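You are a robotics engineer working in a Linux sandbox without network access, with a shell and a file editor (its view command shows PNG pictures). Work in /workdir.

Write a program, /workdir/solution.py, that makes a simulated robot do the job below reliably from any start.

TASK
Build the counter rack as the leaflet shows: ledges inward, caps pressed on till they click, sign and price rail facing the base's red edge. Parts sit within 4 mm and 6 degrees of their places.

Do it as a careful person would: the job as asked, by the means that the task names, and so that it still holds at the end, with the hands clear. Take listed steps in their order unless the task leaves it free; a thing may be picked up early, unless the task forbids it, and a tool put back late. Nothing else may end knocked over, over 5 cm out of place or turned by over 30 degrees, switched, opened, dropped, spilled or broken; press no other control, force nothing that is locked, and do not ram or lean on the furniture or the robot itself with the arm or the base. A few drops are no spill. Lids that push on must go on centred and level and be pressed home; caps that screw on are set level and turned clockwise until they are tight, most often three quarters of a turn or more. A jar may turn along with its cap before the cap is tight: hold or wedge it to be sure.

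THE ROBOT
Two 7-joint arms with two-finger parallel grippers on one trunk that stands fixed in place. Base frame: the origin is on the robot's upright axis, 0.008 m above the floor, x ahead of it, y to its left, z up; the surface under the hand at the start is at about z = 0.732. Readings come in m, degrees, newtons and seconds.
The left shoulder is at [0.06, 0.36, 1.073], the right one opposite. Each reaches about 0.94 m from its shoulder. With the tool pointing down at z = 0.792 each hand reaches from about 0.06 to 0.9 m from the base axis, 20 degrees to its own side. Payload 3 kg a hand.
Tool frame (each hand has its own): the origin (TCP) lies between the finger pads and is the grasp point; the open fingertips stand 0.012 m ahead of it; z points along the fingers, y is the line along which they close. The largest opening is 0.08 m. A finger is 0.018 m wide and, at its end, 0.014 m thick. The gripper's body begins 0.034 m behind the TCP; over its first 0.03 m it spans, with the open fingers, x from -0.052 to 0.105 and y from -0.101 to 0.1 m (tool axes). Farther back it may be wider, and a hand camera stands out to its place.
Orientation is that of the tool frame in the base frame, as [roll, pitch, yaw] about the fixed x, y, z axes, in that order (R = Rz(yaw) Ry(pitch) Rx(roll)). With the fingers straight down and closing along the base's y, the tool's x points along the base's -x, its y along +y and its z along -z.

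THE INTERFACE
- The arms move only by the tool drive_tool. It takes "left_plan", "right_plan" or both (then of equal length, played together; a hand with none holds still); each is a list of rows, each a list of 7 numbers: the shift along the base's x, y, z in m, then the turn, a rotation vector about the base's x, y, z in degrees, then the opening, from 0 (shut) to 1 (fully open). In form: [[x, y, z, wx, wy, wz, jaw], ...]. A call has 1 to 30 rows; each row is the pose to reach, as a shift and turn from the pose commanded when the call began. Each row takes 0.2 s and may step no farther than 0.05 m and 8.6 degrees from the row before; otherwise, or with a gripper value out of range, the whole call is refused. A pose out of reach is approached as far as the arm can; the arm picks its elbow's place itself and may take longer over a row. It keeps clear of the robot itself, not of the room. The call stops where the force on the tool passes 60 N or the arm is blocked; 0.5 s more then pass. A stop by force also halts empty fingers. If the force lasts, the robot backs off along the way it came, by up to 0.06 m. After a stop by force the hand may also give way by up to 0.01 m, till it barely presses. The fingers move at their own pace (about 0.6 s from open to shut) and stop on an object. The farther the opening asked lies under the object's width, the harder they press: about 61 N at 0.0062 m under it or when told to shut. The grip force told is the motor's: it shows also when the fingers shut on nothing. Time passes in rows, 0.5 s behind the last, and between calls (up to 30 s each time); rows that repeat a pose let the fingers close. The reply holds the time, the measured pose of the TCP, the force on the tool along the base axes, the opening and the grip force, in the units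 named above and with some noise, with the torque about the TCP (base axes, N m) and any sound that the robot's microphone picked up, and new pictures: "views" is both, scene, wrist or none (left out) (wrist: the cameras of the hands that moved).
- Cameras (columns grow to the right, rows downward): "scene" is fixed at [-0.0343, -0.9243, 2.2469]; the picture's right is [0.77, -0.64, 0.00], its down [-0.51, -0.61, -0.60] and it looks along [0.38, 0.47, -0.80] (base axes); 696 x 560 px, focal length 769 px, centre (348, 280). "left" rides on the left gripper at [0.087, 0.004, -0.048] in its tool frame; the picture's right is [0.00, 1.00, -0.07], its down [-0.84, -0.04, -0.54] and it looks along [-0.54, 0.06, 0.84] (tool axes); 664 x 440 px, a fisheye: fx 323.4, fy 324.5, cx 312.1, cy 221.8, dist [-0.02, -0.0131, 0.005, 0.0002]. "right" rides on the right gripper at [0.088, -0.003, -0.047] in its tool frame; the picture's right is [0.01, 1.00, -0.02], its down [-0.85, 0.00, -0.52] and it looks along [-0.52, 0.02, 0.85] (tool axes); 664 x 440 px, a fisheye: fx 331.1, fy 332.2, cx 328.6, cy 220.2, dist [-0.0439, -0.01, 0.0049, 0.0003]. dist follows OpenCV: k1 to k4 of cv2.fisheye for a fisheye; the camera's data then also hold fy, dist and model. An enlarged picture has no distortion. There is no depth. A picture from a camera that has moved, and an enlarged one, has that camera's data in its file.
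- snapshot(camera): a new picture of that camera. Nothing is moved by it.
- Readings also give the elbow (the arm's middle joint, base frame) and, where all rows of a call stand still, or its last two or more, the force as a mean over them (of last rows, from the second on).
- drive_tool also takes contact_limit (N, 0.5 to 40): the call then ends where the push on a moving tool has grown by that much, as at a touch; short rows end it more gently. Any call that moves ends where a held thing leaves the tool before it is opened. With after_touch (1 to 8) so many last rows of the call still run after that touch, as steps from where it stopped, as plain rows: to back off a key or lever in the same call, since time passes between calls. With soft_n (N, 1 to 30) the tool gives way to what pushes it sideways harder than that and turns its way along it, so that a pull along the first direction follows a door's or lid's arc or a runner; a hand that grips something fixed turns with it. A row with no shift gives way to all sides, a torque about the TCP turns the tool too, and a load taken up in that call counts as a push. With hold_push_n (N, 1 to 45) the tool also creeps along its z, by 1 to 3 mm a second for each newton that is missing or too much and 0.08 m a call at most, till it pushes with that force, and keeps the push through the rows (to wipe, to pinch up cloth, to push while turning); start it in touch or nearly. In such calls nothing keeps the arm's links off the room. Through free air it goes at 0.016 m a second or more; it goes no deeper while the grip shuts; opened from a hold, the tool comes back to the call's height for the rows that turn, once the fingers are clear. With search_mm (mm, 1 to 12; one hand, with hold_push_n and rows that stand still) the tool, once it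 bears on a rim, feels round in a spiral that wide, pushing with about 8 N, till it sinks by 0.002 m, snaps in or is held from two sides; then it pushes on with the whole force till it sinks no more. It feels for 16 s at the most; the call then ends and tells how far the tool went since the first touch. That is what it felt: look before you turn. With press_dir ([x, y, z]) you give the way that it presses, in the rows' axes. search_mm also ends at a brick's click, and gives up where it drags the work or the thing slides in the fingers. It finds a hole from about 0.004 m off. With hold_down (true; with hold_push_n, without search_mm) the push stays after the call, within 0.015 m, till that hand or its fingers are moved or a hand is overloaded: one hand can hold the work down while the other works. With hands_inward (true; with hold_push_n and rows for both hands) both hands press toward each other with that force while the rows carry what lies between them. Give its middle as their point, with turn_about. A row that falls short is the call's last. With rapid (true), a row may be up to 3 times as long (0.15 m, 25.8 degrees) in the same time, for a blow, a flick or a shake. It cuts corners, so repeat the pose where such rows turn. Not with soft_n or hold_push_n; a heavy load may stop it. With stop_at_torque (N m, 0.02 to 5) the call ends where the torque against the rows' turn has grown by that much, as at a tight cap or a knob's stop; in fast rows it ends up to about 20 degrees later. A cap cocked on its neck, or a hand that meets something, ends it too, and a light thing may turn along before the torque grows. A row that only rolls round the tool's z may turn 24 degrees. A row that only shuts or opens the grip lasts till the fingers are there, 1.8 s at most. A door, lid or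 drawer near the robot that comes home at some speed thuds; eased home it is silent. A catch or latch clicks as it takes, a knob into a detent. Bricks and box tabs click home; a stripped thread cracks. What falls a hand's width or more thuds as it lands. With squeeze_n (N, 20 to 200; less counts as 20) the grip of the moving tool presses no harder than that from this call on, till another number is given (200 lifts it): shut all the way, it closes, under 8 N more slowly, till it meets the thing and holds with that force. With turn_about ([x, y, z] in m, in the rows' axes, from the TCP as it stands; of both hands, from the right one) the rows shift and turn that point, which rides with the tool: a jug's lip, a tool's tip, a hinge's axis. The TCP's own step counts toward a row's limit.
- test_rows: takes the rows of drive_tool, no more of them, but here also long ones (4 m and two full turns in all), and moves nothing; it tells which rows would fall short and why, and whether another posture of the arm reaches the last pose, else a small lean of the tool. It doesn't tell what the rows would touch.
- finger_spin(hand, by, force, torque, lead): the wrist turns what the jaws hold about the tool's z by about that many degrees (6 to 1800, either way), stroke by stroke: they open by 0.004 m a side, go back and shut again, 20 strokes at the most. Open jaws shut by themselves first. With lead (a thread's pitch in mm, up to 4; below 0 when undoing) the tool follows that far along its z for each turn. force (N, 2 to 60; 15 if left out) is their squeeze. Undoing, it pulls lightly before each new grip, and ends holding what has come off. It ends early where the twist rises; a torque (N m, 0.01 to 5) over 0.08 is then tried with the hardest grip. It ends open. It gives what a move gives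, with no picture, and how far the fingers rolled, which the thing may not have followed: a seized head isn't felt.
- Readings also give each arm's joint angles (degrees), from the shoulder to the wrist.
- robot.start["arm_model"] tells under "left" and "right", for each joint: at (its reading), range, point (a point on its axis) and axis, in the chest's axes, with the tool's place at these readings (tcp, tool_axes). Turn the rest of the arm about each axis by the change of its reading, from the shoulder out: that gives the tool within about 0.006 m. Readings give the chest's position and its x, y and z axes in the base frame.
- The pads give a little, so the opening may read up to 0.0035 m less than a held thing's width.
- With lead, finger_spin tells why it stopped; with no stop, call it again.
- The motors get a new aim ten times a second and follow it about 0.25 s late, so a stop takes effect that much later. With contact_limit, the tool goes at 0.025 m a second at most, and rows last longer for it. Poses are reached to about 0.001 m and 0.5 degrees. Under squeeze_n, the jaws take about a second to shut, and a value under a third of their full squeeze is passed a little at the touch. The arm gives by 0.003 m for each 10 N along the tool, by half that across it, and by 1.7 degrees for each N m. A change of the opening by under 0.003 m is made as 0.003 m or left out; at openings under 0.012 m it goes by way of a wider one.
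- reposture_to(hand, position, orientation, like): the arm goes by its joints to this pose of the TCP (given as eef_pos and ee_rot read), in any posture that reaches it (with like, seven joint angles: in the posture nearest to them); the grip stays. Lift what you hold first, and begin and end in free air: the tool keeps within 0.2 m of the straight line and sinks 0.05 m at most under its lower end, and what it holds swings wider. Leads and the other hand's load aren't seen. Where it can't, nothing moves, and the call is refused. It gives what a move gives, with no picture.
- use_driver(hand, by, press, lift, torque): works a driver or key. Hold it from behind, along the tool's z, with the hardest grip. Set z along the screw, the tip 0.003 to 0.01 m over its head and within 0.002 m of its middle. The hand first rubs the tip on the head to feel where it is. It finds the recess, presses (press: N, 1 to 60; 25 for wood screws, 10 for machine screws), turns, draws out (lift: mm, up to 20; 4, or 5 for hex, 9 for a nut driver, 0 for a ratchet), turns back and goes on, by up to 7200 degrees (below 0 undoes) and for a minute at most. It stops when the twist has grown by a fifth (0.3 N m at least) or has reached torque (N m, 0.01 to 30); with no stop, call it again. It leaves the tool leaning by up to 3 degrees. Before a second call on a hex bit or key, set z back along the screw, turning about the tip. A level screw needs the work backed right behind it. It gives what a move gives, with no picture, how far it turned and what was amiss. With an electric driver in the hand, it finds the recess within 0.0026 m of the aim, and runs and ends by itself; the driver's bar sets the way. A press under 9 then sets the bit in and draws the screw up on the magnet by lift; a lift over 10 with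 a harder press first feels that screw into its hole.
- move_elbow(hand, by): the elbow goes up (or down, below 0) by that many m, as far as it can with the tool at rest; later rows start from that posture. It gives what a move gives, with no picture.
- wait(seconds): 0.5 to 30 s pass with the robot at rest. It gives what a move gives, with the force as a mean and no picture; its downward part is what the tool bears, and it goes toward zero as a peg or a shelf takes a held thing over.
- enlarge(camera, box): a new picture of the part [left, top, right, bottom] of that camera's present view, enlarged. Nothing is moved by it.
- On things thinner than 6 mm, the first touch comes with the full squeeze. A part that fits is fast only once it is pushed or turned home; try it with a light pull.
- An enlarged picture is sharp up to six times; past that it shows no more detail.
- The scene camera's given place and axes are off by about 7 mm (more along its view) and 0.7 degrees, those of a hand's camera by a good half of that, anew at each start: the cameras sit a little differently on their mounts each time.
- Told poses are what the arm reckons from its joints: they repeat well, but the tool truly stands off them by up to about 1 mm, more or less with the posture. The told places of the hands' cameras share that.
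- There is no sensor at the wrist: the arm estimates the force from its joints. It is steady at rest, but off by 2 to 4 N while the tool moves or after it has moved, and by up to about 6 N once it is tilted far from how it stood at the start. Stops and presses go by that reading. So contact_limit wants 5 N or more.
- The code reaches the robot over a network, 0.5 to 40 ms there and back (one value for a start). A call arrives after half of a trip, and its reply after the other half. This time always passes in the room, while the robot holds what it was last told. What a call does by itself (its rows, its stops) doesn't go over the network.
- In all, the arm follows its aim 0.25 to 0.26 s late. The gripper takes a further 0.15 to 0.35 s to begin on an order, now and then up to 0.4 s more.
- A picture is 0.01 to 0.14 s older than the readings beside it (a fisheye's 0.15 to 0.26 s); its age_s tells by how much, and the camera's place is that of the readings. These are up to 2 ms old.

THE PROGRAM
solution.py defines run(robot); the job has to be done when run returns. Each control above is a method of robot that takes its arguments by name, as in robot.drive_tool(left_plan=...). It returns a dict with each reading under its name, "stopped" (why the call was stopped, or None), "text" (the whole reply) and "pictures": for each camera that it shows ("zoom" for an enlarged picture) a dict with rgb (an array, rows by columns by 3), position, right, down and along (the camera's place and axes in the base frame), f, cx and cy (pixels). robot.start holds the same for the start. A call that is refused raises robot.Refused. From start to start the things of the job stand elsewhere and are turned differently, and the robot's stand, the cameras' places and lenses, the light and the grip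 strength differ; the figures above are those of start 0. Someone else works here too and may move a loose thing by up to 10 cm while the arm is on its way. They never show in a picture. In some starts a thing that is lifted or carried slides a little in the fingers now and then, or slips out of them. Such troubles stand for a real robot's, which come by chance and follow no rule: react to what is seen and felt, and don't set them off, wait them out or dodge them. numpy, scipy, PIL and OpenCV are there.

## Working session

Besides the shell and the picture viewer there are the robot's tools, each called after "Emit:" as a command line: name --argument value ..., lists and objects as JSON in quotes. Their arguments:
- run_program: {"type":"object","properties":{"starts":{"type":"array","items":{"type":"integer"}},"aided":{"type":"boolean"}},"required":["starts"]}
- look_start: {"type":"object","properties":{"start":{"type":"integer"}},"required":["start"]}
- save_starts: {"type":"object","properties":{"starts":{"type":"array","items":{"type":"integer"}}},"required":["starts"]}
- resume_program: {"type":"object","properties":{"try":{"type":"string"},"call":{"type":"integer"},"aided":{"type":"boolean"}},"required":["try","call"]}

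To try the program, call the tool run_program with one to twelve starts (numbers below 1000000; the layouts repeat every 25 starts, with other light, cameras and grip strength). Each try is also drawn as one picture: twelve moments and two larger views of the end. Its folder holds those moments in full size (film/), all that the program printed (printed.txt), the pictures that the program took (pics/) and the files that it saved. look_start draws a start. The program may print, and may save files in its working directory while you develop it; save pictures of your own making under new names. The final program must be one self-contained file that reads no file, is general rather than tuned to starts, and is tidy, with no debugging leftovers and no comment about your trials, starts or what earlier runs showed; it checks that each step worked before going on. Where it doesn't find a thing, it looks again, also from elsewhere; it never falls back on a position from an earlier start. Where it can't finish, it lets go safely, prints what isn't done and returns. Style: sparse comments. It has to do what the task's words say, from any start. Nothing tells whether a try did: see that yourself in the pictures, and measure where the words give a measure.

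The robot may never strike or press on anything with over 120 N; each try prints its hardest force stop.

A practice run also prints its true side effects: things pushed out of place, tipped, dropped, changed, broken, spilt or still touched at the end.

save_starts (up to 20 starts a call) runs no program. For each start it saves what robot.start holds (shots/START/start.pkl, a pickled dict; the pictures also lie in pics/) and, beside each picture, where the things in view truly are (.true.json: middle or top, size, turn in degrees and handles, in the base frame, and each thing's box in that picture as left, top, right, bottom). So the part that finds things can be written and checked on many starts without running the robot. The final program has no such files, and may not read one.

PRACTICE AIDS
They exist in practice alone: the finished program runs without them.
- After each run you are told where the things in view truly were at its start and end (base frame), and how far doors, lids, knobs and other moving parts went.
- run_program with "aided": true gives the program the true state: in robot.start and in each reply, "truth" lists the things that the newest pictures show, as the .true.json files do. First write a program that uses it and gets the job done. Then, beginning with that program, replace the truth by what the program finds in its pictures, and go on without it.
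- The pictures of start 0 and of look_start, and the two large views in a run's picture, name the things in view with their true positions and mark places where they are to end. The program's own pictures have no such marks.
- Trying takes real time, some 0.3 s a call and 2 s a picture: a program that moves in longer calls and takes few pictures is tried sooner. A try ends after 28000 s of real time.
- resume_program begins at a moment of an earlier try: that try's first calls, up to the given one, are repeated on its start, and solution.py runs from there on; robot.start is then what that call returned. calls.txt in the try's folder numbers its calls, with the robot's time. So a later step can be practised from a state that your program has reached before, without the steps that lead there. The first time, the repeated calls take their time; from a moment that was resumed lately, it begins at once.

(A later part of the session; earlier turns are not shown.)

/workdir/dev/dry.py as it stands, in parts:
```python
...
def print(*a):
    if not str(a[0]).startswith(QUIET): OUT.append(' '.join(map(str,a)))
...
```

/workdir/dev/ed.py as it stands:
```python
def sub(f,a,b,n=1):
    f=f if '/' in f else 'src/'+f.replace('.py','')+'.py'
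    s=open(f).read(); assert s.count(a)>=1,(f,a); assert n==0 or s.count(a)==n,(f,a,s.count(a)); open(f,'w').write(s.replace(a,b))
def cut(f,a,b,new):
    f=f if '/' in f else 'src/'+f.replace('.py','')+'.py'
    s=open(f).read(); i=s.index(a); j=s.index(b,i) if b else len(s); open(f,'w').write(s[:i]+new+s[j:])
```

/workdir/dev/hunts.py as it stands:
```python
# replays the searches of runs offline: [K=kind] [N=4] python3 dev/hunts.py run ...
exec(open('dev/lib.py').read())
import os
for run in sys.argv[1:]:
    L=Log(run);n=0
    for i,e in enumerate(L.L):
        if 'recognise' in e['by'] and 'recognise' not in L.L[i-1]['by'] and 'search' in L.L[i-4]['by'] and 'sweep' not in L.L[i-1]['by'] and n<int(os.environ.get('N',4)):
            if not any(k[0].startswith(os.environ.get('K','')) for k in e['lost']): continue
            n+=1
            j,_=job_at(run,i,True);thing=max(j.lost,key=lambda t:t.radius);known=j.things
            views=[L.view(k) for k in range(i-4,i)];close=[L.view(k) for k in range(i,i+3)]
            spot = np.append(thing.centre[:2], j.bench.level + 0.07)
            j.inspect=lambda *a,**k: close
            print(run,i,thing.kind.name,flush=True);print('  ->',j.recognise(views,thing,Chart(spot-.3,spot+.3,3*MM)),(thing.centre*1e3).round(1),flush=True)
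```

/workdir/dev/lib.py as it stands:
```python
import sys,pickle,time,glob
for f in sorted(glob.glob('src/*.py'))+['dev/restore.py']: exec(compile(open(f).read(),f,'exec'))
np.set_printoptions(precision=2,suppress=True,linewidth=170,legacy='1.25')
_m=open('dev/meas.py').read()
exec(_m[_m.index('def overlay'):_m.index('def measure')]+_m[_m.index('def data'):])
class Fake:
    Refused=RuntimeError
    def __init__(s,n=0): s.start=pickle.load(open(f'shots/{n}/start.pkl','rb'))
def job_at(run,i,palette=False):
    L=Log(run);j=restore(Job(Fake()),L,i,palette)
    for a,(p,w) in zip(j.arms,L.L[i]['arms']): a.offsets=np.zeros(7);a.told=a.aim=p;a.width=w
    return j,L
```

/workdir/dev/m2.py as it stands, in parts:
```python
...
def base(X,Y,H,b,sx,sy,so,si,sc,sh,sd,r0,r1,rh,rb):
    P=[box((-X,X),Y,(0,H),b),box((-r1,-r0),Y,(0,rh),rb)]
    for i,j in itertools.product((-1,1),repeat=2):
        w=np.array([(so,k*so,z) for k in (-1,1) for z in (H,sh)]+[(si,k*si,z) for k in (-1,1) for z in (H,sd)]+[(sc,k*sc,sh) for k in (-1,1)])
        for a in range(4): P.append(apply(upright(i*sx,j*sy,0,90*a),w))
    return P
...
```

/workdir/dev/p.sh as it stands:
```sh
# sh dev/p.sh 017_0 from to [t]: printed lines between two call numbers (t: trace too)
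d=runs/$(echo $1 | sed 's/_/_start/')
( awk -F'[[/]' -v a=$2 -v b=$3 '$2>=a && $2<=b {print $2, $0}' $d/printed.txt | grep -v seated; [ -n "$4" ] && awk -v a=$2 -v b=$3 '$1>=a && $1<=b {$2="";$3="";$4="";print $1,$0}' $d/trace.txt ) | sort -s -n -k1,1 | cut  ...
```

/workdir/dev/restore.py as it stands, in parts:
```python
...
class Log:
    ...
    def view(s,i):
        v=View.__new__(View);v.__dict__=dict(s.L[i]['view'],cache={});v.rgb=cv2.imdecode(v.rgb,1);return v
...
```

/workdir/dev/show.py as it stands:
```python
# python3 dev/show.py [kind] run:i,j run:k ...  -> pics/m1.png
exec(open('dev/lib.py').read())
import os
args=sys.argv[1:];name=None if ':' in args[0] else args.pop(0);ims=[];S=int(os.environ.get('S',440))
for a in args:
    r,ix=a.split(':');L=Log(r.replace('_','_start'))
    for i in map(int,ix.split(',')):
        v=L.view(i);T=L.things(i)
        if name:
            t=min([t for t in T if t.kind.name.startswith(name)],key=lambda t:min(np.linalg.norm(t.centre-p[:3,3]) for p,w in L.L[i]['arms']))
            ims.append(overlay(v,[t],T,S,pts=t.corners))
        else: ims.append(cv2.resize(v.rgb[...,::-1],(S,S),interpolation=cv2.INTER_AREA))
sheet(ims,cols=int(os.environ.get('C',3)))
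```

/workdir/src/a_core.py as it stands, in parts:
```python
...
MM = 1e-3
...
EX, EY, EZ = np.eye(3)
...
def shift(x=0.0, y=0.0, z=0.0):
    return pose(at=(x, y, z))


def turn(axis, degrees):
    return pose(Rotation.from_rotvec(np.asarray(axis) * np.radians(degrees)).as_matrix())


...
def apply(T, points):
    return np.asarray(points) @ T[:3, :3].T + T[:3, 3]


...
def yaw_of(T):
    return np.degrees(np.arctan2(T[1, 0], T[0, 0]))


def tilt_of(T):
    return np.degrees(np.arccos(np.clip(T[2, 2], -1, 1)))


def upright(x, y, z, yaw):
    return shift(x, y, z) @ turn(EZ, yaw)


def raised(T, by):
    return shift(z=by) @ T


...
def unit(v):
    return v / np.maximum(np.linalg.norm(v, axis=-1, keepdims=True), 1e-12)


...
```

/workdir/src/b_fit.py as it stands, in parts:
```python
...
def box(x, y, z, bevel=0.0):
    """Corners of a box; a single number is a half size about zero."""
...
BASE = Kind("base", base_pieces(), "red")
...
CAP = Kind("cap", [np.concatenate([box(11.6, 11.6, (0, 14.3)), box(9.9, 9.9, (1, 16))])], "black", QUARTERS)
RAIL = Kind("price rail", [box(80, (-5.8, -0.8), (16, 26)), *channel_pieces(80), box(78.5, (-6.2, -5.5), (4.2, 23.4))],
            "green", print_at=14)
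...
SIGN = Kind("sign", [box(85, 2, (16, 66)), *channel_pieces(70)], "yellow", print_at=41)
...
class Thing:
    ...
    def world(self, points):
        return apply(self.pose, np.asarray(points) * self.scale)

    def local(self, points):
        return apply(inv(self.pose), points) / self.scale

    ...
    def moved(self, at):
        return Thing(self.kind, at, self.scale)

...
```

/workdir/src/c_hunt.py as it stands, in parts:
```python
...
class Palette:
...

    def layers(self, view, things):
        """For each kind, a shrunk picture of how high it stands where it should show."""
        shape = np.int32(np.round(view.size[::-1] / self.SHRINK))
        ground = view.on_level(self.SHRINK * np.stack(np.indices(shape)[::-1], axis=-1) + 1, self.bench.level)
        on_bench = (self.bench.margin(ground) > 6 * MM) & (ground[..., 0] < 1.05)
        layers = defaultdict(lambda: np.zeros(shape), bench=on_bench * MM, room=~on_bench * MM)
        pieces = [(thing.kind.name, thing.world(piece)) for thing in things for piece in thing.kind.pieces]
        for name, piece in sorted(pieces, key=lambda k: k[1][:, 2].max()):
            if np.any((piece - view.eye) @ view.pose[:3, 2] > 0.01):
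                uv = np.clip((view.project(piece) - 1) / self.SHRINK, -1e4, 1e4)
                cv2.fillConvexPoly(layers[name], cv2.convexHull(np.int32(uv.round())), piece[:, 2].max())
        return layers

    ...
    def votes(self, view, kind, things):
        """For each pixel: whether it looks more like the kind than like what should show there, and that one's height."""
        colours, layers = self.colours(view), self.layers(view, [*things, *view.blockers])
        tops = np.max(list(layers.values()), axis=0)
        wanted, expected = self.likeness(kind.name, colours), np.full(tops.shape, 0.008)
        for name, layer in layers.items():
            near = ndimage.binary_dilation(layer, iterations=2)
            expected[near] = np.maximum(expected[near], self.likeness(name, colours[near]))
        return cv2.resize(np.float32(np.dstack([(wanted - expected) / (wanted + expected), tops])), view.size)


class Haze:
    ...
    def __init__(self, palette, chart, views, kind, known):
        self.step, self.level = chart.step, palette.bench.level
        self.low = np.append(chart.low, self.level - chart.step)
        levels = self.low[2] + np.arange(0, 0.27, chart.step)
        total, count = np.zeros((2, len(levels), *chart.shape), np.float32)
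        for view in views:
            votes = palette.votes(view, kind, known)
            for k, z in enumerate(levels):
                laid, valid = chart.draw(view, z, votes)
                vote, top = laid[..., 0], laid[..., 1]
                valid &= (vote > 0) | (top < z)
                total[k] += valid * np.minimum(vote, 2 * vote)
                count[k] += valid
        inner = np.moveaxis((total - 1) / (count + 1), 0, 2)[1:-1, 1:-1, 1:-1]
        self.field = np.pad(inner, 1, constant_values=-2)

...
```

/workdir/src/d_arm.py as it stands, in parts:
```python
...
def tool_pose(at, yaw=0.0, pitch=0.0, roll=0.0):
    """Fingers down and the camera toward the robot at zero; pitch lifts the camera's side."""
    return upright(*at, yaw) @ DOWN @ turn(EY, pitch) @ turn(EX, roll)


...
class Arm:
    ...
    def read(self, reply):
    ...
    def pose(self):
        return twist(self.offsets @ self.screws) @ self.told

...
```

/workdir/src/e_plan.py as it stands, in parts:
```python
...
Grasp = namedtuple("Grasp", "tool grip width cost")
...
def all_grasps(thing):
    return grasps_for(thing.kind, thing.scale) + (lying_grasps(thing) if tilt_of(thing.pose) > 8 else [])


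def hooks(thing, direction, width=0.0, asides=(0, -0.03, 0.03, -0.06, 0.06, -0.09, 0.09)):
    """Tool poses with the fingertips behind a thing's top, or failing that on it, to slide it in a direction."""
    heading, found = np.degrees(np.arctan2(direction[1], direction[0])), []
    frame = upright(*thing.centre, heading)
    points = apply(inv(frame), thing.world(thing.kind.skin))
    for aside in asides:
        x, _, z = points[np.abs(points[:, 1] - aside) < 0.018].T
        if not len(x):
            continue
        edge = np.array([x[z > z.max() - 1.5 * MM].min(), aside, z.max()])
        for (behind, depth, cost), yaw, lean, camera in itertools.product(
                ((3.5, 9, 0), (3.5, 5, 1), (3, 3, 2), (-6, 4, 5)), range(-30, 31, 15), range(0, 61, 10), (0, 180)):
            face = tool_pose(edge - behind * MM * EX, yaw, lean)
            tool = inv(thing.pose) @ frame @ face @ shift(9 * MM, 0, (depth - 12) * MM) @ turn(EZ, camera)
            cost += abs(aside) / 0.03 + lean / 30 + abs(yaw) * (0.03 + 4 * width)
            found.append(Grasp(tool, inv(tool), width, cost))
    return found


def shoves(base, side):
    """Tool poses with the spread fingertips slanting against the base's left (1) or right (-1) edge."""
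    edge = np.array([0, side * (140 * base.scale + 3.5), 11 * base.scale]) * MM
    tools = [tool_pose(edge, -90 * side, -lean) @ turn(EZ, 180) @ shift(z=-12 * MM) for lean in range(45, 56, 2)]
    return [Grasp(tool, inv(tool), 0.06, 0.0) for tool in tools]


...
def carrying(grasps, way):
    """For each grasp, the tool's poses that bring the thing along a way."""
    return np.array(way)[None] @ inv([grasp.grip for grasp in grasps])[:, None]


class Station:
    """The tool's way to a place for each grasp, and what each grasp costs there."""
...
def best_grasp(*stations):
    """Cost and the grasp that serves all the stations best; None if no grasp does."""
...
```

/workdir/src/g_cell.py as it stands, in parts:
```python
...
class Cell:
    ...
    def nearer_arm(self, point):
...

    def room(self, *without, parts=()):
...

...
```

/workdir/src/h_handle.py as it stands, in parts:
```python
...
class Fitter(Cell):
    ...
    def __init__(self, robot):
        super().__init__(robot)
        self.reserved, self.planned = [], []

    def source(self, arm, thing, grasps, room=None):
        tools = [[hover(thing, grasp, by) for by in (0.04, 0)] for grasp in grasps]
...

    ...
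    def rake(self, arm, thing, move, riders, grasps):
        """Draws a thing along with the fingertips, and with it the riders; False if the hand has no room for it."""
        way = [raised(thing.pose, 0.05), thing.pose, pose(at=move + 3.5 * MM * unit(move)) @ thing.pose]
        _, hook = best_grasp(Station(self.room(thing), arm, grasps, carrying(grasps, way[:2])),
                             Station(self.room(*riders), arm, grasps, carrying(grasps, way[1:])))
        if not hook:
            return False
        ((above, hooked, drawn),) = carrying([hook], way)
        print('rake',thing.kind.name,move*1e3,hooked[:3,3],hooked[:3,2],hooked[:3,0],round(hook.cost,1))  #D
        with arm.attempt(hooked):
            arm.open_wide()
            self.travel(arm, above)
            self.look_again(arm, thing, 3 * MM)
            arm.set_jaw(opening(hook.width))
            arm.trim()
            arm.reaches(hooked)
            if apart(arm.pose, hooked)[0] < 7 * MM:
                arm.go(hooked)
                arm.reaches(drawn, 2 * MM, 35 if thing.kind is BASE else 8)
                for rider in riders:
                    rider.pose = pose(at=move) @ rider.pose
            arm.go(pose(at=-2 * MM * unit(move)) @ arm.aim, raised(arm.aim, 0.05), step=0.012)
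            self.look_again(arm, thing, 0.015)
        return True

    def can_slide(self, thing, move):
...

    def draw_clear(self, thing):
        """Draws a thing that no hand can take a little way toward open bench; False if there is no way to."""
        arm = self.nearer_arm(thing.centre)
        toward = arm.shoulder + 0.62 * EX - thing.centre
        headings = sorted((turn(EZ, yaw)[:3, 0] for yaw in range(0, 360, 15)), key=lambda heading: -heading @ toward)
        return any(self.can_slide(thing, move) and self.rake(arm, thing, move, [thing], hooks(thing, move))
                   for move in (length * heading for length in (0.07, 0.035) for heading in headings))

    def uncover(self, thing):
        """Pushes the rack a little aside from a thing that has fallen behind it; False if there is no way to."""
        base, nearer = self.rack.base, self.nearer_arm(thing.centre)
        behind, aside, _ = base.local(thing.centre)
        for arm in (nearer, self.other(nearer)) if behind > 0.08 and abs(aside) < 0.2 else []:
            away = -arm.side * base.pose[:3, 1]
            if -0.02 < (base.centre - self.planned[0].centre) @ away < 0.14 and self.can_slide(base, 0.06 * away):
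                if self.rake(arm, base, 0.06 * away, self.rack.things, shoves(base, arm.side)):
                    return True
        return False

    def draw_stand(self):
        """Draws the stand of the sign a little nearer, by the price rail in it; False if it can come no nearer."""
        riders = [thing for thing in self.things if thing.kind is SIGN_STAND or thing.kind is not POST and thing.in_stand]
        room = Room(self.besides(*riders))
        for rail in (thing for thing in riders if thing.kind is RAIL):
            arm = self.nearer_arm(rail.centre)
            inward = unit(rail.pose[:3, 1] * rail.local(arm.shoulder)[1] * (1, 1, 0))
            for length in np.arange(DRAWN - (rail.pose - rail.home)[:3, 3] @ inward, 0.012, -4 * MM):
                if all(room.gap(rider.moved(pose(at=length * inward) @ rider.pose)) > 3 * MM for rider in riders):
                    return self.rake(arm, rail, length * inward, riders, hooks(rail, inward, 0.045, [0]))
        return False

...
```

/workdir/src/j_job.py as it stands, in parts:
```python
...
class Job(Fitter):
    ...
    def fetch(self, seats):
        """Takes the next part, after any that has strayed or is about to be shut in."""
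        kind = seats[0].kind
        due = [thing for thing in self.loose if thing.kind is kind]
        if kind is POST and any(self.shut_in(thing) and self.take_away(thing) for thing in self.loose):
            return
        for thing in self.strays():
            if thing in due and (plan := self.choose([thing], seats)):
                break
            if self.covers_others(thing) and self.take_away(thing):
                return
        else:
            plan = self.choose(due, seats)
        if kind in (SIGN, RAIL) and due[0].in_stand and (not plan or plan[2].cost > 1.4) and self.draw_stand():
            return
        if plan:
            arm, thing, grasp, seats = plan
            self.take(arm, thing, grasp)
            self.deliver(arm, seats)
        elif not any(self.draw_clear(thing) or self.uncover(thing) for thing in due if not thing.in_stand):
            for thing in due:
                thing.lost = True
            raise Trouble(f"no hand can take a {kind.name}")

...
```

```bash
cd /workdir && export OMP_NUM_THREADS=1; python3 - <<'E'
exec(open('dev/ed.py').read())
sub('b_fit',"box(78.5, (-6.2, -5.5), (4.2, 23.4))","box(79, (-6.1, -5.5), (4, 24.1))")
E
python3 dev/t1.py | tail -17;  K=price N=8 python3 dev/hunts.py 037_42
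```

```text
  dir [-0.73 -0.67 -0.16] [  3.7   23.75 -79.4     nan] h 20.05 l nan sup 0.86
037_37 0.9831893624455339
  dir [-0.56 -0.64  0.52] [  4.    24.55 -79.5   79.3 ] h 20.55 l 158.80 sup 0.90
037_39 1.000487860785253
  dir [ 0.26 -0.42  0.87] [  4.35  24.5  -79.4   79.4 ] h 20.15 l 158.80 sup 0.65
  dir [-0.65 -0.45  0.61] [  4.45  24.75 -79.5   79.15] h 20.30 l 158.65 sup 0.76
037_40 1.0261974594452488
  dir [-0.19 -0.25  0.95] [  3.25  24.95 -79.25  79.3 ] h 21.70 l 158.55 sup 0.93
  dir [ 0.49 -0.72  0.49] [  4.    24.65 -79.35  79.35] h 20.65 l 158.70 sup 0.91
037_43 0.9664068690192555
  dir [-0.59 -0.17  0.79] [  4.25  25.   -79.5   77.85] h 20.75 l 157.35 sup 0.92
  dir [ 0.1  -0.79  0.6 ] [  4.    24.5  -79.5   79.35] h 20.50 l 158.85 sup 0.87
035_12 0.9836394893190524
  dir [-0.41 -0.37  0.83] [  4.5   24.95 -79.1   79.35] h 20.45 l 158.45 sup 0.69
035_13 0.9297913817645027
  dir [-0.19 -0.25  0.95] [  3.95  25.   -79.    79.  ] h 21.05 l 158.00 sup 0.86
  dir [ 0.43 -0.74  0.51] [  3.9   24.45 -79.4   79.25] h 20.55 l 158.65 sup 0.96
037_42 298 price rail
   hunt price rail 0.79 -0.20 [0.61 0.03 0.91] 93 low 157.3
   hunt price rail 0.94 0.12 [0.6  0.02 0.91] 90 low 157.2
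  -> True [602.9  24.9 913. ]
037_42 328 price rail
   hunt price rail 0.70 -0.18 [0.61 0.03 0.89] 46 low 110.8
   hunt price rail 0.89 0.05 [0.6  0.03 0.91] 91 low 157.4
  -> True [602.9  25.  913.3]
037_42 362 price rail
   hunt price rail 0.83 -0.19 [0.6  0.02 0.91] 91 low 157.5
   hunt price rail 0.90 0.08 [0.6  0.02 0.91] 90 low 157.5
  -> True [602.9  24.8 913.3]
037_42 374 price rail
   hunt price rail 0.77 -0.24 [0.61 0.03 0.91] 93 low 157.4
   hunt price rail 0.90 0.07 [0.6  0.02 0.91] 89 low 157.2
  -> True [602.9  24.8 913.3]
037_42 404 price rail
   hunt price rail 0.76 -0.10 [0.6  0.02 0.91] 94 low 157.2
   hunt price rail 0.83 0.13 [0.6  0.02 0.91] 90 low 157.6
  -> True [603.   24.9 913.4]
037_42 438 price rail
   hunt price rail 0.71 -0.17 [0.61 0.03 0.9 ] 39 low 129.3
   hunt price rail 0.76 0.12 [0.61 0.03 0.9 ] 15 low 134.4
  -> True [610.8  34.3 897.3]
037_42 450 price rail
   hunt price rail 0.75 -0.13 [0.61 0.04 0.91] 30 low 142.7
   hunt price rail 0.75 0.05 [0.61 0.04 0.9 ] 12 low 135.8
  -> True [611.4  41.8 898.5]
037_42 461 price rail
   hunt price rail 0.80 -0.08 [0.6  0.03 0.91] 91 low 156.9
   hunt price rail 0.00 0.21 [0.61 0.02 0.89] 28 low 120.2
  -> False [605.9  35.7 903.3]
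```

```bash
cd /workdir && export OMP_NUM_THREADS=1; python3 - <<'E'
exec(open('dev/ed.py').read())
sub('c_hunt','''    def layers(self, view, things):
        """For each kind, a shrunk picture of how high it stands where it should show."""''','''    def layers(self, view, things, height=np.max):
        """For each kind, a shrunk picture of how high it stands where it should show."""''')
sub('c_hunt',"key=lambda k: k[1][:, 2].max()):","key=lambda k: height(k[1][:, 2])):")
sub('c_hunt',"cv2.convexHull(np.int32(uv.round())), piece[:, 2].max())","cv2.convexHull(np.int32(uv.round())), height(piece[:, 2]))")
sub('c_hunt','''        """For each pixel: whether it looks more like the kind than like what should show there, and that one's height."""
        colours, layers = self.colours(view), self.layers(view, [*things, *view.blockers])
        tops = np.max(list(layers.values()), axis=0)
''','''        """For each pixel: whether it looks more like the kind than like what should show there, and that one's heights."""
        colours, layers = self.colours(view), self.layers(view, [*things, *view.blockers])
        tops, feet = (np.max(list(k.values()), axis=0) for k in (layers, self.layers(view, things, np.min)))
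''')
sub('c_hunt',"(wanted + expected), tops])), view.size)","(wanted + expected), tops, feet])), view.size)")
sub('c_hunt','''                vote, top = laid[..., 0], laid[..., 1]
                valid &= (vote > 0) | (top < z)
''','''                vote, top, foot = np.moveaxis(laid, 2, 0)
                valid &= np.where(vote > 0, foot - 2 * MM, top) < z
''')
E
K=price N=12 python3 dev/hunts.py 037_42
```

```text
037_42 298 price rail
   hunt price rail 0.79 -0.13 [0.6  0.02 0.91] 94 low 157.4
   hunt price rail 0.90 0.12 [0.6  0.02 0.91] 90 low 157.2
  -> True [602.9  24.9 913. ]
037_42 328 price rail
   hunt price rail 0.78 -0.12 [0.6  0.02 0.91] 94 low 157.3
   hunt price rail 0.87 0.09 [0.6  0.03 0.91] 90 low 157.5
  -> True [602.9  25.  913.3]
037_42 362 price rail
   hunt price rail 0.83 -0.20 [0.6  0.02 0.91] 91 low 157.5
   hunt price rail 0.89 0.08 [0.6  0.02 0.91] 90 low 157.4
  -> True [602.9  24.8 913.3]
037_42 374 price rail
   hunt price rail 0.77 -0.24 [0.61 0.03 0.91] 93 low 157.4
   hunt price rail 0.89 0.07 [0.6  0.02 0.91] 90 low 157.3
  -> True [602.8  24.8 913.2]
037_42 404 price rail
   hunt price rail 0.75 -0.12 [0.6  0.02 0.91] 97 low 156.8
   hunt price rail 0.84 0.13 [0.6  0.02 0.91] 90 low 157.5
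  -> True [603.   24.9 913.4]
037_42 438 price rail
   hunt price rail 0.80 -0.17 [0.6  0.02 0.91] 91 low 157.5
   hunt price rail 0.85 0.09 [0.6  0.02 0.91] 91 low 157.1
  -> True [602.8  24.8 913. ]
037_42 450 price rail
   hunt price rail 0.81 -0.20 [0.61 0.03 0.91] 96 low 157.2
   hunt price rail 0.86 0.07 [0.6  0.03 0.91] 90 low 157.9
  -> True [603.2  25.1 913.7]
037_42 461 price rail
   hunt price rail 0.79 -0.08 [0.6  0.03 0.91] 91 low 156.9
   hunt price rail 0.87 0.12 [0.6  0.02 0.91] 91 low 157.5
  -> True [602.9  24.9 913.4]
037_42 496 price rail
   hunt price rail 0.80 -0.14 [0.6  0.02 0.91] 91 low 157.4
   hunt price rail 0.87 0.08 [0.6  0.03 0.91] 91 low 157.4
  -> True [603.   25.2 913.4]
037_42 526 price rail
   hunt price rail 0.78 -0.13 [0.6  0.02 0.91] 90 low 157.4
   hunt price rail 0.83 -0.09 [0.6  0.02 0.91] 91 low 157.2
  -> True [602.8  24.7 913.3]
037_42 556 price rail
   hunt price rail 0.78 -0.12 [0.6  0.02 0.91] 91 low 157.0
   hunt price rail 0.81 -0.13 [0.6  0.02 0.91] 91 low 157.1
  -> True [602.9  24.8 913. ]
```

```bash
cd /workdir && export OMP_NUM_THREADS=1; (for r in $(grep -l "hunt " runs/03[2-7]*/printed.txt | sed 's/runs.//;s/.printed.txt//;s/start//' | grep -v 036); do N=6 python3 dev/hunts.py $r; done > data/hunts_new.txt 2>&1 &) ; sh dev/p.sh 037_38 1095 1700 | cut -c1-150 | head -70; python3 dev/show.py 037_38:224,225,228,229,230,231
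```

```text
[1111/224]    rack 0.71 [0.19 0.2 ] 0.07
[1111/224]    costs [[99]]
[1111/224]    costs [[99]]
[1111/224] rake sign [-17.5   30.31   0.  ] [0.7  0.11 0.78] [-0.   -0.87 -0.5 ] [-0.   -0.5   0.87] 10.9
[1120/225]    confirm sign 0.82 [-0.49  0.4 ] 0.21
[1126/226]    jogged 0.11 0.62 [-11.61 -17.19]
[1126/226]    confirm sign 0.11 [-0.41 -1.34] 0.65
[1126/226] Setback: a sign is not where it was
[1139/230]    hunt sign 0.92 0.48 [0.79 0.12 0.76] 82 low 0.4
[1149/233]    hunt sign 0.92 0.65 [0.79 0.12 0.76] 82 low -0.7
[1149/233]    confirm price rail 0.94 [-0.08  0.5 ] 0.09
[1171/237]    rack 0.81 [-0.11 -0.09] 0.01
[1171/237]    costs [[99]]
[1171/237]    costs [[99]]
[1171/237] rake sign [-17.5   30.31   0.  ] [0.69 0.11 0.78] [ 0.22 -0.84 -0.5 ] [ 0.13 -0.48  0.87] 7.5
[1179/238]    confirm sign 0.84 [-0.22  0.5 ] 0.34
[1185/239]    jogged 0.12 0.61 [-17.26 -16.45]
[1185/239]    confirm sign 0.12 [0.76 0.35] 0.12
[1185/239] Setback: a sign is not where it was
[1199/243]    hunt sign 0.93 0.52 [0.79 0.12 0.76] 83 low 0.4
[1209/246]    hunt sign 0.93 0.65 [0.79 0.12 0.76] 82 low -0.7
[1209/246]    confirm price rail 0.94 [0.2  0.06] 0.02
[1230/250]    rack 0.82 [0.26 0.11] 0.02
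[1230/250]    costs [[99]]
[1230/250]    costs [[99]]
[1230/250] rake sign [-17.5   30.31   0.  ] [0.69 0.11 0.78] [ 0.22 -0.84 -0.5 ] [ 0.13 -0.48  0.87] 7.5
[1238/251]    confirm sign 0.85 [-0.04  0.26] 0.33
[1245/252]    jogged 0.12 0.6 [-11.45 -16.45]
[1245/252]    confirm sign 0.12 [0.04 1.12] 0.05
[1245/252] Setback: a sign is not where it was
[1259/256]    hunt sign 0.93 0.52 [0.79 0.12 0.76] 82 low -0.0
[1269/259]    hunt sign 0.95 0.64 [0.79 0.12 0.76] 82 low -0.4
[1269/259]    confirm price rail 0.95 [0.04 0.05] 0.04
[1290/263]    rack 0.84 [ 0.03 -0.13] 0.02
[1290/263]    costs [[99]]
[1290/263]    costs [[99]]
[1290/263] rake sign [-17.5   30.31   0.  ] [0.69 0.11 0.78] [-0.   -0.5  -0.87] [-0.    0.87 -0.5 ] 9.9
[1298/264]    confirm sign 0.85 [-0.38  0.42] 0.14
[1307/265]    jogged 0.23 0.49 [ -8.81 -17.96]
[1307/265]    confirm sign 0.23 [-0.25 -0.3 ] 0.23
[1307/265] Setback: a sign is not where it was
[1322/269]    hunt sign 0.97 0.49 [0.79 0.12 0.76] 81 low -1.0
[1332/272]    hunt sign 0.92 0.63 [0.79 0.12 0.76] 82 low -0.2
[1332/272]    confirm price rail 0.91 [-0.28 -0.29] 0.13
[1351/276]    rack 0.8 [ 0.   -0.09] 0.01
[1351/276]    costs [[99]]
[1351/276]    costs [[99]]
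[1351/276] rake sign [-17.5   30.31   0.  ] [0.69 0.11 0.78] [-0.   -0.87 -0.5 ] [-0.   -0.5   0.87] 7.9
[1360/277]    confirm sign 0.93 [-0.01  0.31] 0.42
[1369/278]    jogged 0.15 0.62 [-17.24 -14.82]
[1369/278]    confirm sign 0.15 [-0.08  0.32] 0.73
[1369/278] Setback: a sign is not where it was
[1382/282]    hunt sign 0.94 0.52 [0.79 0.12 0.76] 83 low 0.4
[1392/285]    hunt sign 0.94 0.65 [0.79 0.12 0.76] 82 low -0.4
[1392/285]    confirm price rail 0.95 [ 0.26 -0.02] 0.02
[1412/289]    rack 0.8 [-0.07 -0.07] 0.03
[1412/289]    costs [[99]]
[1412/289]    costs [[99]]
[1412/289] rake sign [-17.5   30.31   0.  ] [0.69 0.11 0.78] [-0.   -0.5  -0.87] [ 0.    0.87 -0.5 ] 9.9
[1420/290]    jogged 0.78 0.78 [-0.37  0.75]
[1420/290]    confirm sign 0.78 [-0.37  0.76] 0.29
[1426/291]    jogged 0.22 0.46 [ -8.9 -18.4]
[1426/291]    confirm sign 0.22 [-0.29 -0.62] 0.39
[1426/291] Setback: a sign is not where it was
[1442/295]    hunt sign 0.95 0.50 [0.79 0.12 0.76] 81 low -0.9
[1452/298]    hunt sign 0.93 0.62 [0.79 0.12 0.76] 82 low -0.6
[1452/298]    confirm price rail 0.9 [-0.14  0.43] 0.02
[1472/302]    rack 0.84 [0.08 0.04] 0.05
[1472/302]    costs [[99]]
[1472/302]    costs [[99]]
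```

View /workdir/pics/m1.png

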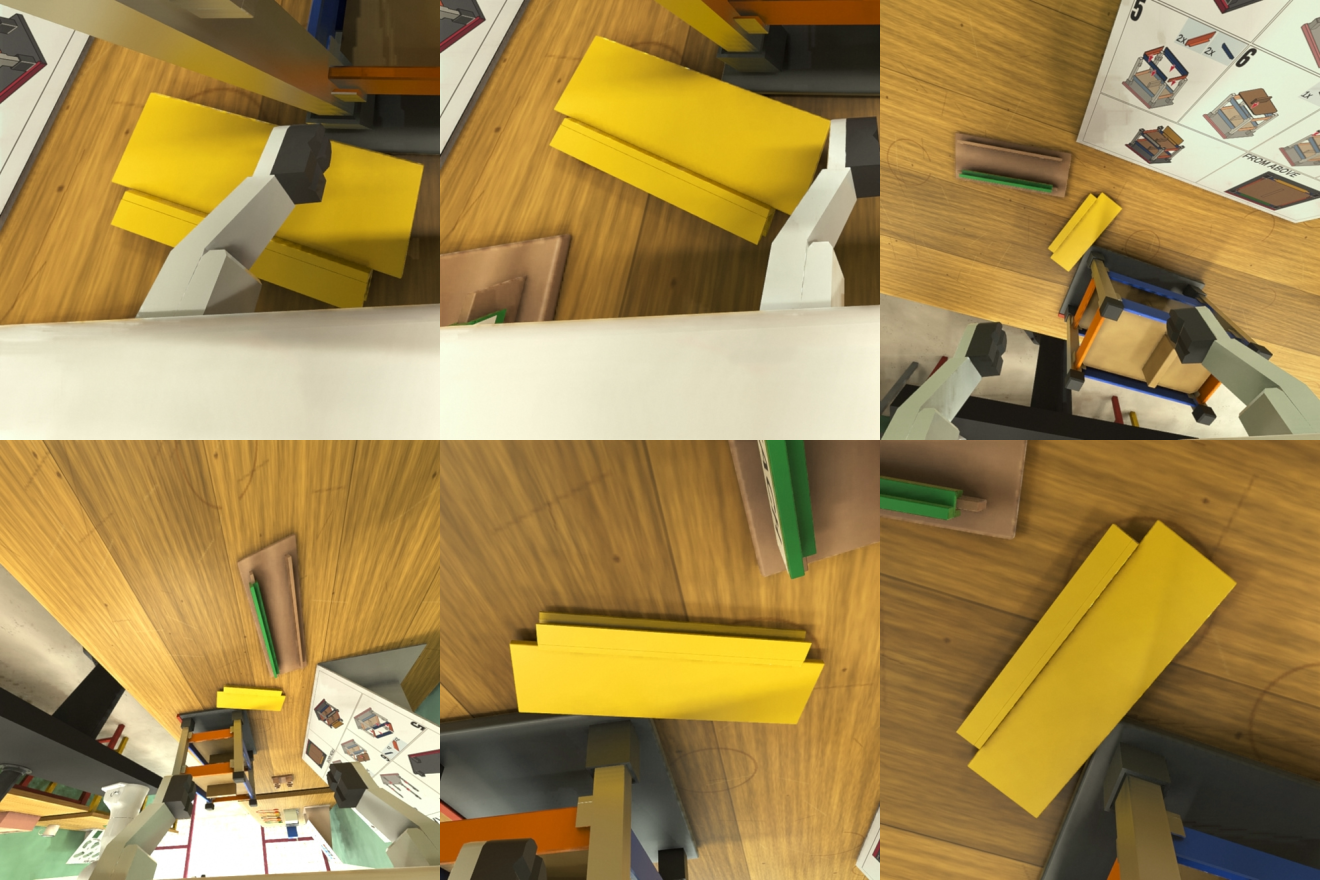

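```bash
cd /workdir && export OMP_NUM_THREADS=1; cat > dev/t2.py <<'E'
exec(open('dev/lib.py').read())
j,L=job_at('037_38',223)
thing=next(t for t in j.things if t.kind is SIGN)
arm=j.nearer_arm(thing.centre);print(arm.hand,thing.centre,j.rack.base.local(thing.centre),yaw_of(j.rack.base.pose),thing.pose[:3,0])
for yaw in range(0,360,15):
    move=.035*turn(EZ,yaw)[:3,0]
    if not j.can_slide(thing,move): continue
    t0=time.time();grasps=hooks(thing,move)
    way = [raised(thing.pose, 0.05), thing.pose, pose(at=move + 3.5 * MM * unit(move)) @ thing.pose]
    c,h=best_grasp(Station(j.room(thing), arm, grasps, carrying(grasps, way[:2])),Station(j.room(thing), arm, grasps, carrying(grasps, way[1:])))
    g=thing.moved(pose(at=move)@thing.pose)
    gc=best_grasp(j.source(arm,g,all_grasps(g),j.room(thing,parts=[g])))[0]
    print(yaw,round(c,1),h and (round(h.cost,1),(thing.pose@h.tool)[:3,3]*1e3,(thing.pose@h.tool)[:3,2]),'then',round(gc,1),'%.1fs'%(time.time()-t0),flush=True)
E
python3 dev/t2.py; cat dev/drops.py | head -50
```

```text
left [0.79 0.12 0.76] [0.12 0.16 0.01] -4.957903829738805 [ 0.96 -0.29 -0.  ]
0 3.6 (3.2, array([727.77, 171.11, 764.37]), array([-0.15, -0.09, -0.98])) then inf 3.9s
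15 4.6 (3.6, array([722.92, 154.73, 767.32]), array([-0.24, -0.24, -0.94])) then inf 3.8s
30 4.1 (3.9, array([697.29, 125.57, 769.55]), array([-0.25, -0.43, -0.87])) then inf 4.5s
105 10.7 (7.1, array([803.97,  75.35, 775.84]), array([ 0.  , -0.77, -0.64])) then 6.4 9.4s
120 12.1 (10.9, array([696.45, 105.26, 775.79]), array([-0.  , -0.87, -0.5 ])) then 7.2 9.2s
135 inf None then 10.5 8.7s
150 inf None then inf 9.1s
165 inf None then inf 8.0s
345 inf None then inf 2.9s
import glob,re,os,numpy as np
np.set_printoptions(precision=2,suppress=True)
R={}
v=lambda s:np.array(s.split(),float)
for d in sorted(glob.glob('runs/0*_start*')):
    if not os.path.exists(d+'/printed.txt'): continue
    P=open(d+'/printed.txt').read()
    for m in re.finditer(r'DROP ([a-z ]+) \d+ \[(.*?)\]',P):
        k=m.group(1);t=re.search(r'take '+k+r' \w+ \[(.*?)\] (\d+)',P[m.end():]);h=re.findall(r'hunt '+k+r' ([\d.]+) \S+ \[(.*?)\] (\d+)',P[m.end():])
        if len(h)>1 and float(h[1][0])>.6: R.setdefault(k,[]).append((v(m.group(2)),v(h[1][1]),h[1][2],d[5:]))
for k,r in R.items():
    print(k)
    for a,b,t,d in sorted(r,key=lambda e:e[0][2]): print('  ',a,(b-a)[:2],'%.2f'%np.linalg.norm((b-a)[:2]),'z %.2f'%b[2],t,d)
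```

```bash
cd /workdir && export OMP_NUM_THREADS=1; grep -h -A4 "] rake" runs/03[1-7]*/printed.txt | grep -v "rail \[" | grep -E "rake|Setback" | grep -A1 rake | cut -c1-130 | head -50; sed -n 95,260p src/d_arm.py
```

```text
[0/0] rake base [  6.82 -59.61  -0.  ] [0.61 0.2  0.75] [ 0.09 -0.77 -0.63] [ 0.07 -0.63  0.78] 0.0
[1111/224] rake sign [-17.5   30.31   0.  ] [0.7  0.11 0.78] [-0.   -0.87 -0.5 ] [-0.   -0.5   0.87] 10.9
[1126/226] Setback: a sign is not where it was
[1171/237] rake sign [-17.5   30.31   0.  ] [0.69 0.11 0.78] [ 0.22 -0.84 -0.5 ] [ 0.13 -0.48  0.87] 7.5
[1185/239] Setback: a sign is not where it was
[1230/250] rake sign [-17.5   30.31   0.  ] [0.69 0.11 0.78] [ 0.22 -0.84 -0.5 ] [ 0.13 -0.48  0.87] 7.5
[1245/252] Setback: a sign is not where it was
[1290/263] rake sign [-17.5   30.31   0.  ] [0.69 0.11 0.78] [-0.   -0.5  -0.87] [-0.    0.87 -0.5 ] 9.9
[1307/265] Setback: a sign is not where it was
[1351/276] rake sign [-17.5   30.31   0.  ] [0.69 0.11 0.78] [-0.   -0.87 -0.5 ] [-0.   -0.5   0.87] 7.9
[1369/278] Setback: a sign is not where it was
[1412/289] rake sign [-17.5   30.31   0.  ] [0.69 0.11 0.78] [-0.   -0.5  -0.87] [ 0.    0.87 -0.5 ] 9.9
[1472/302] rake sign [-17.5   30.31   0.  ] [0.69 0.11 0.78] [ 0.22 -0.84 -0.5 ] [ 0.13 -0.48  0.87] 6.5
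[1486/304] Setback: a sign is not where it was
[1534/315] rake sign [30.31 17.5   0.  ] [0.69 0.13 0.77] [-0.25 -0.43 -0.87] [ 0.43  0.75 -0.5 ] 3.9
[1549/317] Setback: a sign is not where it was
[1596/328] rake sign [-49.5  49.5   0. ] [0.8  0.11 0.77] [ 0.13 -0.48 -0.87] [ 0.22 -0.84  0.5 ] 3.9
[778/151] rake short beam [-18.12 -67.61   0.  ] [ 0.76 -0.24  0.75] [ 0.  0. -1.] [-0.71 -0.71 -0.  ] 3.9
[793/153] Setback: a short beam is not where it was
[839/164] rake short beam [-35.   -60.62   0.  ] [ 0.76 -0.26  0.75] [-0.  0. -1.] [-0. -1. -0.] 3.9
[1060/210] Setback: a price rail stands otherwise than it seemed

    def posture(self, poses):
        """How the arm stands for each pose, with the elbow up."""
        poses = np.reshape(poses, (-1, 4, 4))
        z = poses[:, :3, 2]
        flange = poses[:, :3, 3] - self.neck * z
        forearm, bend = unit(unit(flange - self.shoulder) - 0.5 * EZ), 180
        for _ in range(4):
            back = -unit(forearm - (forearm * z).sum(1, keepdims=True) * z)
            wrist = flange + self.crank * back
            span = np.linalg.norm(wrist - self.shoulder, axis=1, keepdims=True)
            out = (wrist - self.shoulder) / span
            up = unit(EZ - out[:, 2:] * out)
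            rise = np.arccos(np.clip((self.fore ** 2 + span ** 2 - self.upper ** 2) / (2 * self.fore * span), -1, 1))
            elbow = wrist - self.fore * (np.cos(rise) * out - np.sin(rise) * up)
            forearm = np.cos(rise + self.droop) * out - np.sin(rise + self.droop) * up
            bend = np.minimum(bend, np.degrees(np.arctan2(-(forearm * back).sum(1), (forearm * z).sum(1))))
        x = poses[:, :3, 0]
        spin = self.sense * np.degrees(np.arctan2((np.cross(back, x) * z).sum(1), (back * x).sum(1)))
        roll = np.degrees(np.arccos(np.clip((np.cross(z, back) * np.cross(up, out)).sum(1), -1, 1)))
        middle, spare = np.mean(self.spin_range), self.upper + self.fore - span[:, 0]
        return Posture(elbow, wrist, spare, roll, bend, middle + wrap(spin - middle), forearm)

    def strain(self, poses):
        """0 for a comfortable pose, 1 at the limit of what the arm can do."""
        _, _, spare, roll, bend, spin, _ = self.posture(poses)
        room = np.minimum(spin - self.spin_range[0], self.spin_range[1] - spin)
        return np.max([0 * spare, (0.04 - spare) / 0.034, (spare - 0.38) / 0.06, (roll - 100) / 35,
                       (28 - bend) / 22, (bend - 120) / 35, (28 - room) / 20], axis=0)

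    def between(self, A, B, step, angle, eased=False):
        """Poses from A (left out) to B, turning the way round that the last joint allows."""
        (lean_a, yaw_a), (lean_b, yaw_b) = lean_and_yaw(A), lean_and_yaw(B)
        spun = -self.sense * np.diff(self.posture([A, B]).spin)[0]
        yaw = spun + wrap(yaw_b - yaw_a - spun)
        turned = abs(yaw) + np.degrees(np.linalg.norm(lean_b - lean_a))
        n = max(1, int(np.ceil(max(apart(A, B)[0] / step, turned / angle))))
        far = apart(A, B)[0] > 5 * MM or turned > 2
        paces = [0.3, 0.7] + [1] * (n - 2) + [0.6, 0.25] if eased and far else [1] * n
        return [twist([*(A[:3, 3] + k * (B - A)[:3, 3]), *(lean_a + k * (lean_b - lean_a))])
                @ turn(EZ, yaw_a + k * yaw) @ DOWN for k in np.cumsum(paces) / sum(paces)]

    def hand_parts(self, tool, width):
        return [Thing(self.body, tool), *fingers(tool, width)]

    def limbs(self, tool):
        _, (wrist,), *_, (forearm,) = self.posture(tool)
        hinge = unit(np.cross(tool[:3, 2], wrist - tool[:3, 3]))
        return [Thing(kind, pose(np.column_stack([np.cross(hinge, z), -self.side * hinge, z]), wrist))
                for kind, z in ((WRIST, tool[:3, 2]), (FOREARM, -forearm))]

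    @property
    def parts(self):
        return self.hand_parts(self.pose, self.width) + self.limbs(self.pose)

    def rows(self, poses):
        return np.array([[*(T - self.aim)[:3, 3], *np.degrees(rotvec(T[:3, :3] @ self.aim[:3, :3].T)),
                          np.clip(self.jaw / 0.08, 0, 1)] for T in poses]).tolist()

    def drive(self, poses, **options):
        return drive_arms(self.robot, {self: poses}, **options)

    def go(self, *goals, step=0.035):
        legs = [(A, B) for A, B in zip((self.aim, *goals), goals) if not np.allclose(A, B)]
        stopped = self.drive([T for A, B in legs for T in self.between(A, B, step, 7.5, eased=True)])
        if stopped and np.any(np.greater(apart(self.pose, goals[-1]), (2 * MM, 1))):
            raise Trouble(f"the {self.hand} arm stopped on its way ({stopped})")

    def swing(self, goal):
        """Goes a long way in stages, and brings the elbow back up where it has sagged."""
        for stage in self.between(self.aim, goal, 0.25, 130):
            self.go(stage)
            if np.linalg.norm(self.posture(self.pose).elbow - self.reply[f"{self.hand}_elbow"]) > 0.035:
                self.read(self.robot.move_elbow(hand=self.hand, by=0.3))
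                self.check_hold()

    def reaches(self, goal, step=4 * MM, force=8):
        """Feels its way to the goal; False if a touch ends the move short of it."""
        touched = self.drive(self.between(self.aim, goal, step, 2), contact_limit=force)
        return not touched or apart(self.pose, goal)[0] < 2.5 * MM

    def trim(self, within=0.6 * MM):
        """Takes out what the tool, or the far corners of what it holds, stand off their aim."""
        goal = self.aim
        points = self.held.moved(self.grip).corners if self.held else box(0.03, 0.03, 0.0)
        for _ in range(3):
            miss = (np.abs(apply(goal, points) - apply(self.pose, points)) * (1, 1, 0.4)).max()
            if miss < within:
                break
            gain = 1.0 if miss > 1.5 * MM else 0.55
            turned = rotvec(goal[:3, :3] @ self.pose[:3, :3].T)
            step = twist(gain * np.append((goal - self.pose)[:3, 3], turned))
            if self.drive([pose(step[:3, :3] @ self.aim[:3, :3], self.aim[:3, 3] + step[:3, 3])]):
                return
        self.aim = goal

    def set_jaw(self, width, **options):
        self.jaw = width
        return self.drive([self.aim], **options)

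    def open_wide(self):
        if not self.held and self.jaw < 0.08:
            self.set_jaw(0.08)

    @contextlib.contextmanager
    def attempt(self, tool):
        """Remembers the pose if what is tried there fails, so that the next plan differs."""
        try:
            yield
        except Trouble:
            self.misses.append(tool)
            self.balks += 1
            raise

    def take_hold(self, thing, grasp):
        off = inv(self.pose) @ thing.pose @ grasp.tool
        self.held, self.balks = thing, 0
        self.grip = twist(np.append(off[:3, 3], rotvec(off[:3, :3])) * (1, 0, 1, 0, 1, 0)) @ grasp.grip

    def pinches(self, thing):
        """Whether a thing in that pose would lie against both pads."""
        x, y, z = apply(inv(self.pose), thing.world(thing.kind.skin)).T
        y = y[(np.abs(x) < 11 * MM) & (np.abs(z - 3.5 * MM) < 10 * MM)]
        return len(y) > 0 and np.allclose((-y.min(), y.max()), self.width / 2, atol=4 * MM)

    def let_go(self):
        self.held = None
        self.set_jaw(opening(max(self.width, 5 * MM)))

    @property
    def hold(self):
        return Grasp(inv(self.grip), self.grip, self.width, 0)

    @property
    def heard_click(self):
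        return bool(re.search("heard:.*(snap|click)", self.heard))

    def stands_at(self, T):
        return T is not None and np.all(np.less(apart(self.aim, T), (0.01, 3)))

    def rest_for(self, seconds=0.5):
        self.read(self.robot.wait(seconds=seconds))
        self.check_hold()

    def viewpoint(self, target, distance, yaw=0.0, pitch=0.0, roll=0.0):
        """Tool pose from which the camera looks at the target."""
        T = tool_pose((0, 0, 0), yaw, pitch, roll)
        return pose(at=target - apply(T @ self.camera, distance * EZ)) @ T

    def look(self, points=None, size=380, margin=15):
        """An enlarged picture round the points, or of the middle of the camera's view."""
        lens = self.lens
        lens.told = self.pose @ self.bracket
        lens.correct(self.mount)
        low, high = lens.c - size / 2, lens.c + size / 2
        if points is not None:
            uv = np.clip(lens.project(points), lens.c - 235, lens.c + 235)
            low, high = uv.min(0) - margin, uv.max(0) + margin
            grow = np.maximum(max(110, *(high - low) / 2) - (high - low), 0) / 2
            low, high = low - grow, high + grow
        low, high = np.clip(low, 0, lens.size - 40), np.clip(high, 40, lens.size)
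        reply = self.robot.enlarge(camera=self.hand, box=[int(k) for k in (*low, *high)])
        self.heard += reply["text"]
        view = View(reply["pictures"]["zoom"], self.hand, self.pose, self.width, self.screws)
        view.correct(self.mount, self.offsets)
        return view
```

```bash
cd /workdir && export OMP_NUM_THREADS=1; python3 - <<'E'
exec(open('dev/ed.py').read())
cut('e_plan','def hooks(','def shoves(','''def hooks(thing, direction, width=0.0, asides=(0, -0.025, 0.025, -0.05, 0.05, -0.075, 0.075)):
    """Tool poses with the fingertips behind a thing's top, or failing that pressed on it, to slide it in a direction."""
    heading, found = np.degrees(np.arctan2(direction[1], direction[0])), []
    frame = upright(*thing.centre, heading)
    points = apply(inv(frame), thing.world(thing.kind.skin))
    for aside in asides:
        if not points[:, 1].min() < aside < points[:, 1].max():
            continue
        x, _, z = points[np.abs(points[:, 1] - aside) < 0.018].T / MM
        edge = x[z > z.max() - 1.5].min()
        spots = [(edge - 3.5, z.max(), depth, cost) for depth, cost in ((9, 0), (5, 1), (3, 2.5))]
        spots += [(k, z[np.abs(x - k) < 10].max() - 3, 0, 3.5) for k in np.arange(x.min() + 6, x.max(), 12)]
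        for (along, up, depth, cost), yaw, lean, camera in itertools.product(
                spots, range(-30, 31, 15), range(0, 61, 10), (0, 180)):
            face = tool_pose((along * MM, aside, up * MM), yaw, lean)
            tool = inv(thing.pose) @ frame @ face @ shift(9 * MM, 0, (depth - 12) * MM) @ turn(EZ, camera)
            cost += (aside / 0.035) ** 2 + lean / 30 + abs(yaw) * (0.03 + 4 * width)
            found.append(Grasp(tool, inv(tool), width, cost))
    return found


''')
cut('h_handle','    def draw_clear(','    def uncover(','''    def draw_clear(self, thing):
        """Draws a thing that no hand can take to where one can, or else toward open bench; False if there is no way to."""
        arm, grasps = self.nearer_arm(thing.centre), all_grasps(thing)

        def drawback(move):
            drawn = thing.moved(pose(at=move) @ thing.pose)
            cost, _ = best_grasp(self.source(arm, drawn, grasps, self.room(thing, parts=[drawn])))
            along = abs(unit(move) @ thing.pose[:3, :3] @ thing.kind.length)
            askew = along * np.sqrt(abs(1 - along ** 2))
            return min(cost, 14) + 8 * askew + 40 * np.linalg.norm((arm.shoulder + 0.62 * EX - drawn.centre)[:2])

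        moves = [length * turn(EZ, yaw)[:3, 0] for length in (0.07, 0.04, 0.02) for yaw in range(0, 360, 15)]
        return any(self.rake(arm, thing, move, [thing], hooks(thing, move))
                   for move in sorted((move for move in moves if self.can_slide(thing, move)), key=drawback))

''')
sub('h_handle','''    def draw_stand(self):''','''    def work_free(self, thing):
        """Makes room to take a thing, by turns in either way; False if there is none."""
        self.ways_to_free.reverse()
        return any(way(thing) for way in self.ways_to_free)

    def draw_stand(self):''')
sub('h_handle','''        self.reserved, self.planned = [], []
''','''        self.reserved, self.planned = [], []
        self.ways_to_free = [self.uncover, self.draw_clear]
''')
sub('h_handle','35 if thing.kind is BASE else 8)','35 if thing.kind is BASE else 18)')
sub('j_job','self.draw_clear(thing) or self.uncover(thing) for','self.work_free(thing) for')
sub('e_plan','''    edge = np.array([0, side * (140 * base.scale + 3.5), 11 * base.scale]) * MM
    tools = [tool_pose(edge, -90 * side, -lean) @ turn(EZ, 180) @ shift(z=-12 * MM) for lean in range(45, 56, 2)]
    return [Grasp(tool, inv(tool), 0.06, 0.0) for tool in tools]''','''    edge = np.array([0, side * (140 * base.scale + 3.5), 11 * base.scale]) * MM
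    tools = [tool_pose(edge - x * EX, -90 * side, -lean) @ turn(EZ, 180) @ shift(z=-12 * MM)
             for x in (0, 0.015, 0.03) for lean in range(45, 56, 2)]
    return [Grasp(tool, inv(tool), 0.06, -100 * tool[0, 3]) for tool in tools]''')
E
cat > dev/t2.py <<'E'
exec(open('dev/lib.py').read())
j,L=job_at(sys.argv[1],int(sys.argv[2]))
thing=max((t for t in j.loose if t.kind.name.startswith(sys.argv[3])),key=lambda t:tilt_of(t.pose))
def stop(*a): raise SystemExit('%.0fs'%(time.time()-t0))
for a in j.arms: a.open_wide=stop
t0=time.time()
print((j.uncover if len(sys.argv)>4 else j.draw_clear)(thing))
E
python3 dev/t2.py 037_38 223 sign; python3 dev/t2.py 037_38 223 sign u; grep -l "rake short" runs/037*/printed.txt;  python3 dev/t2.py 037_39 150 short
```

```text
rake sign [-49.5  49.5   0. ] [0.75 0.16 0.77] [ 0.09 -0.33 -0.94] [-0.24  0.91 -0.34] 5.1
rake base [ -5.19 -59.78  -0.  ] [0.65 0.12 0.77] [-0.07 -0.77 -0.63] [-0.05 -0.63  0.78] 3.0
runs/037_start39/printed.txt
rake short beam [-18.12 -67.61   0.  ] [ 0.75 -0.25  0.76] [ 0.  0. -1.] [-0.71 -0.71 -0.  ] 1.4137s
0s
7s
```

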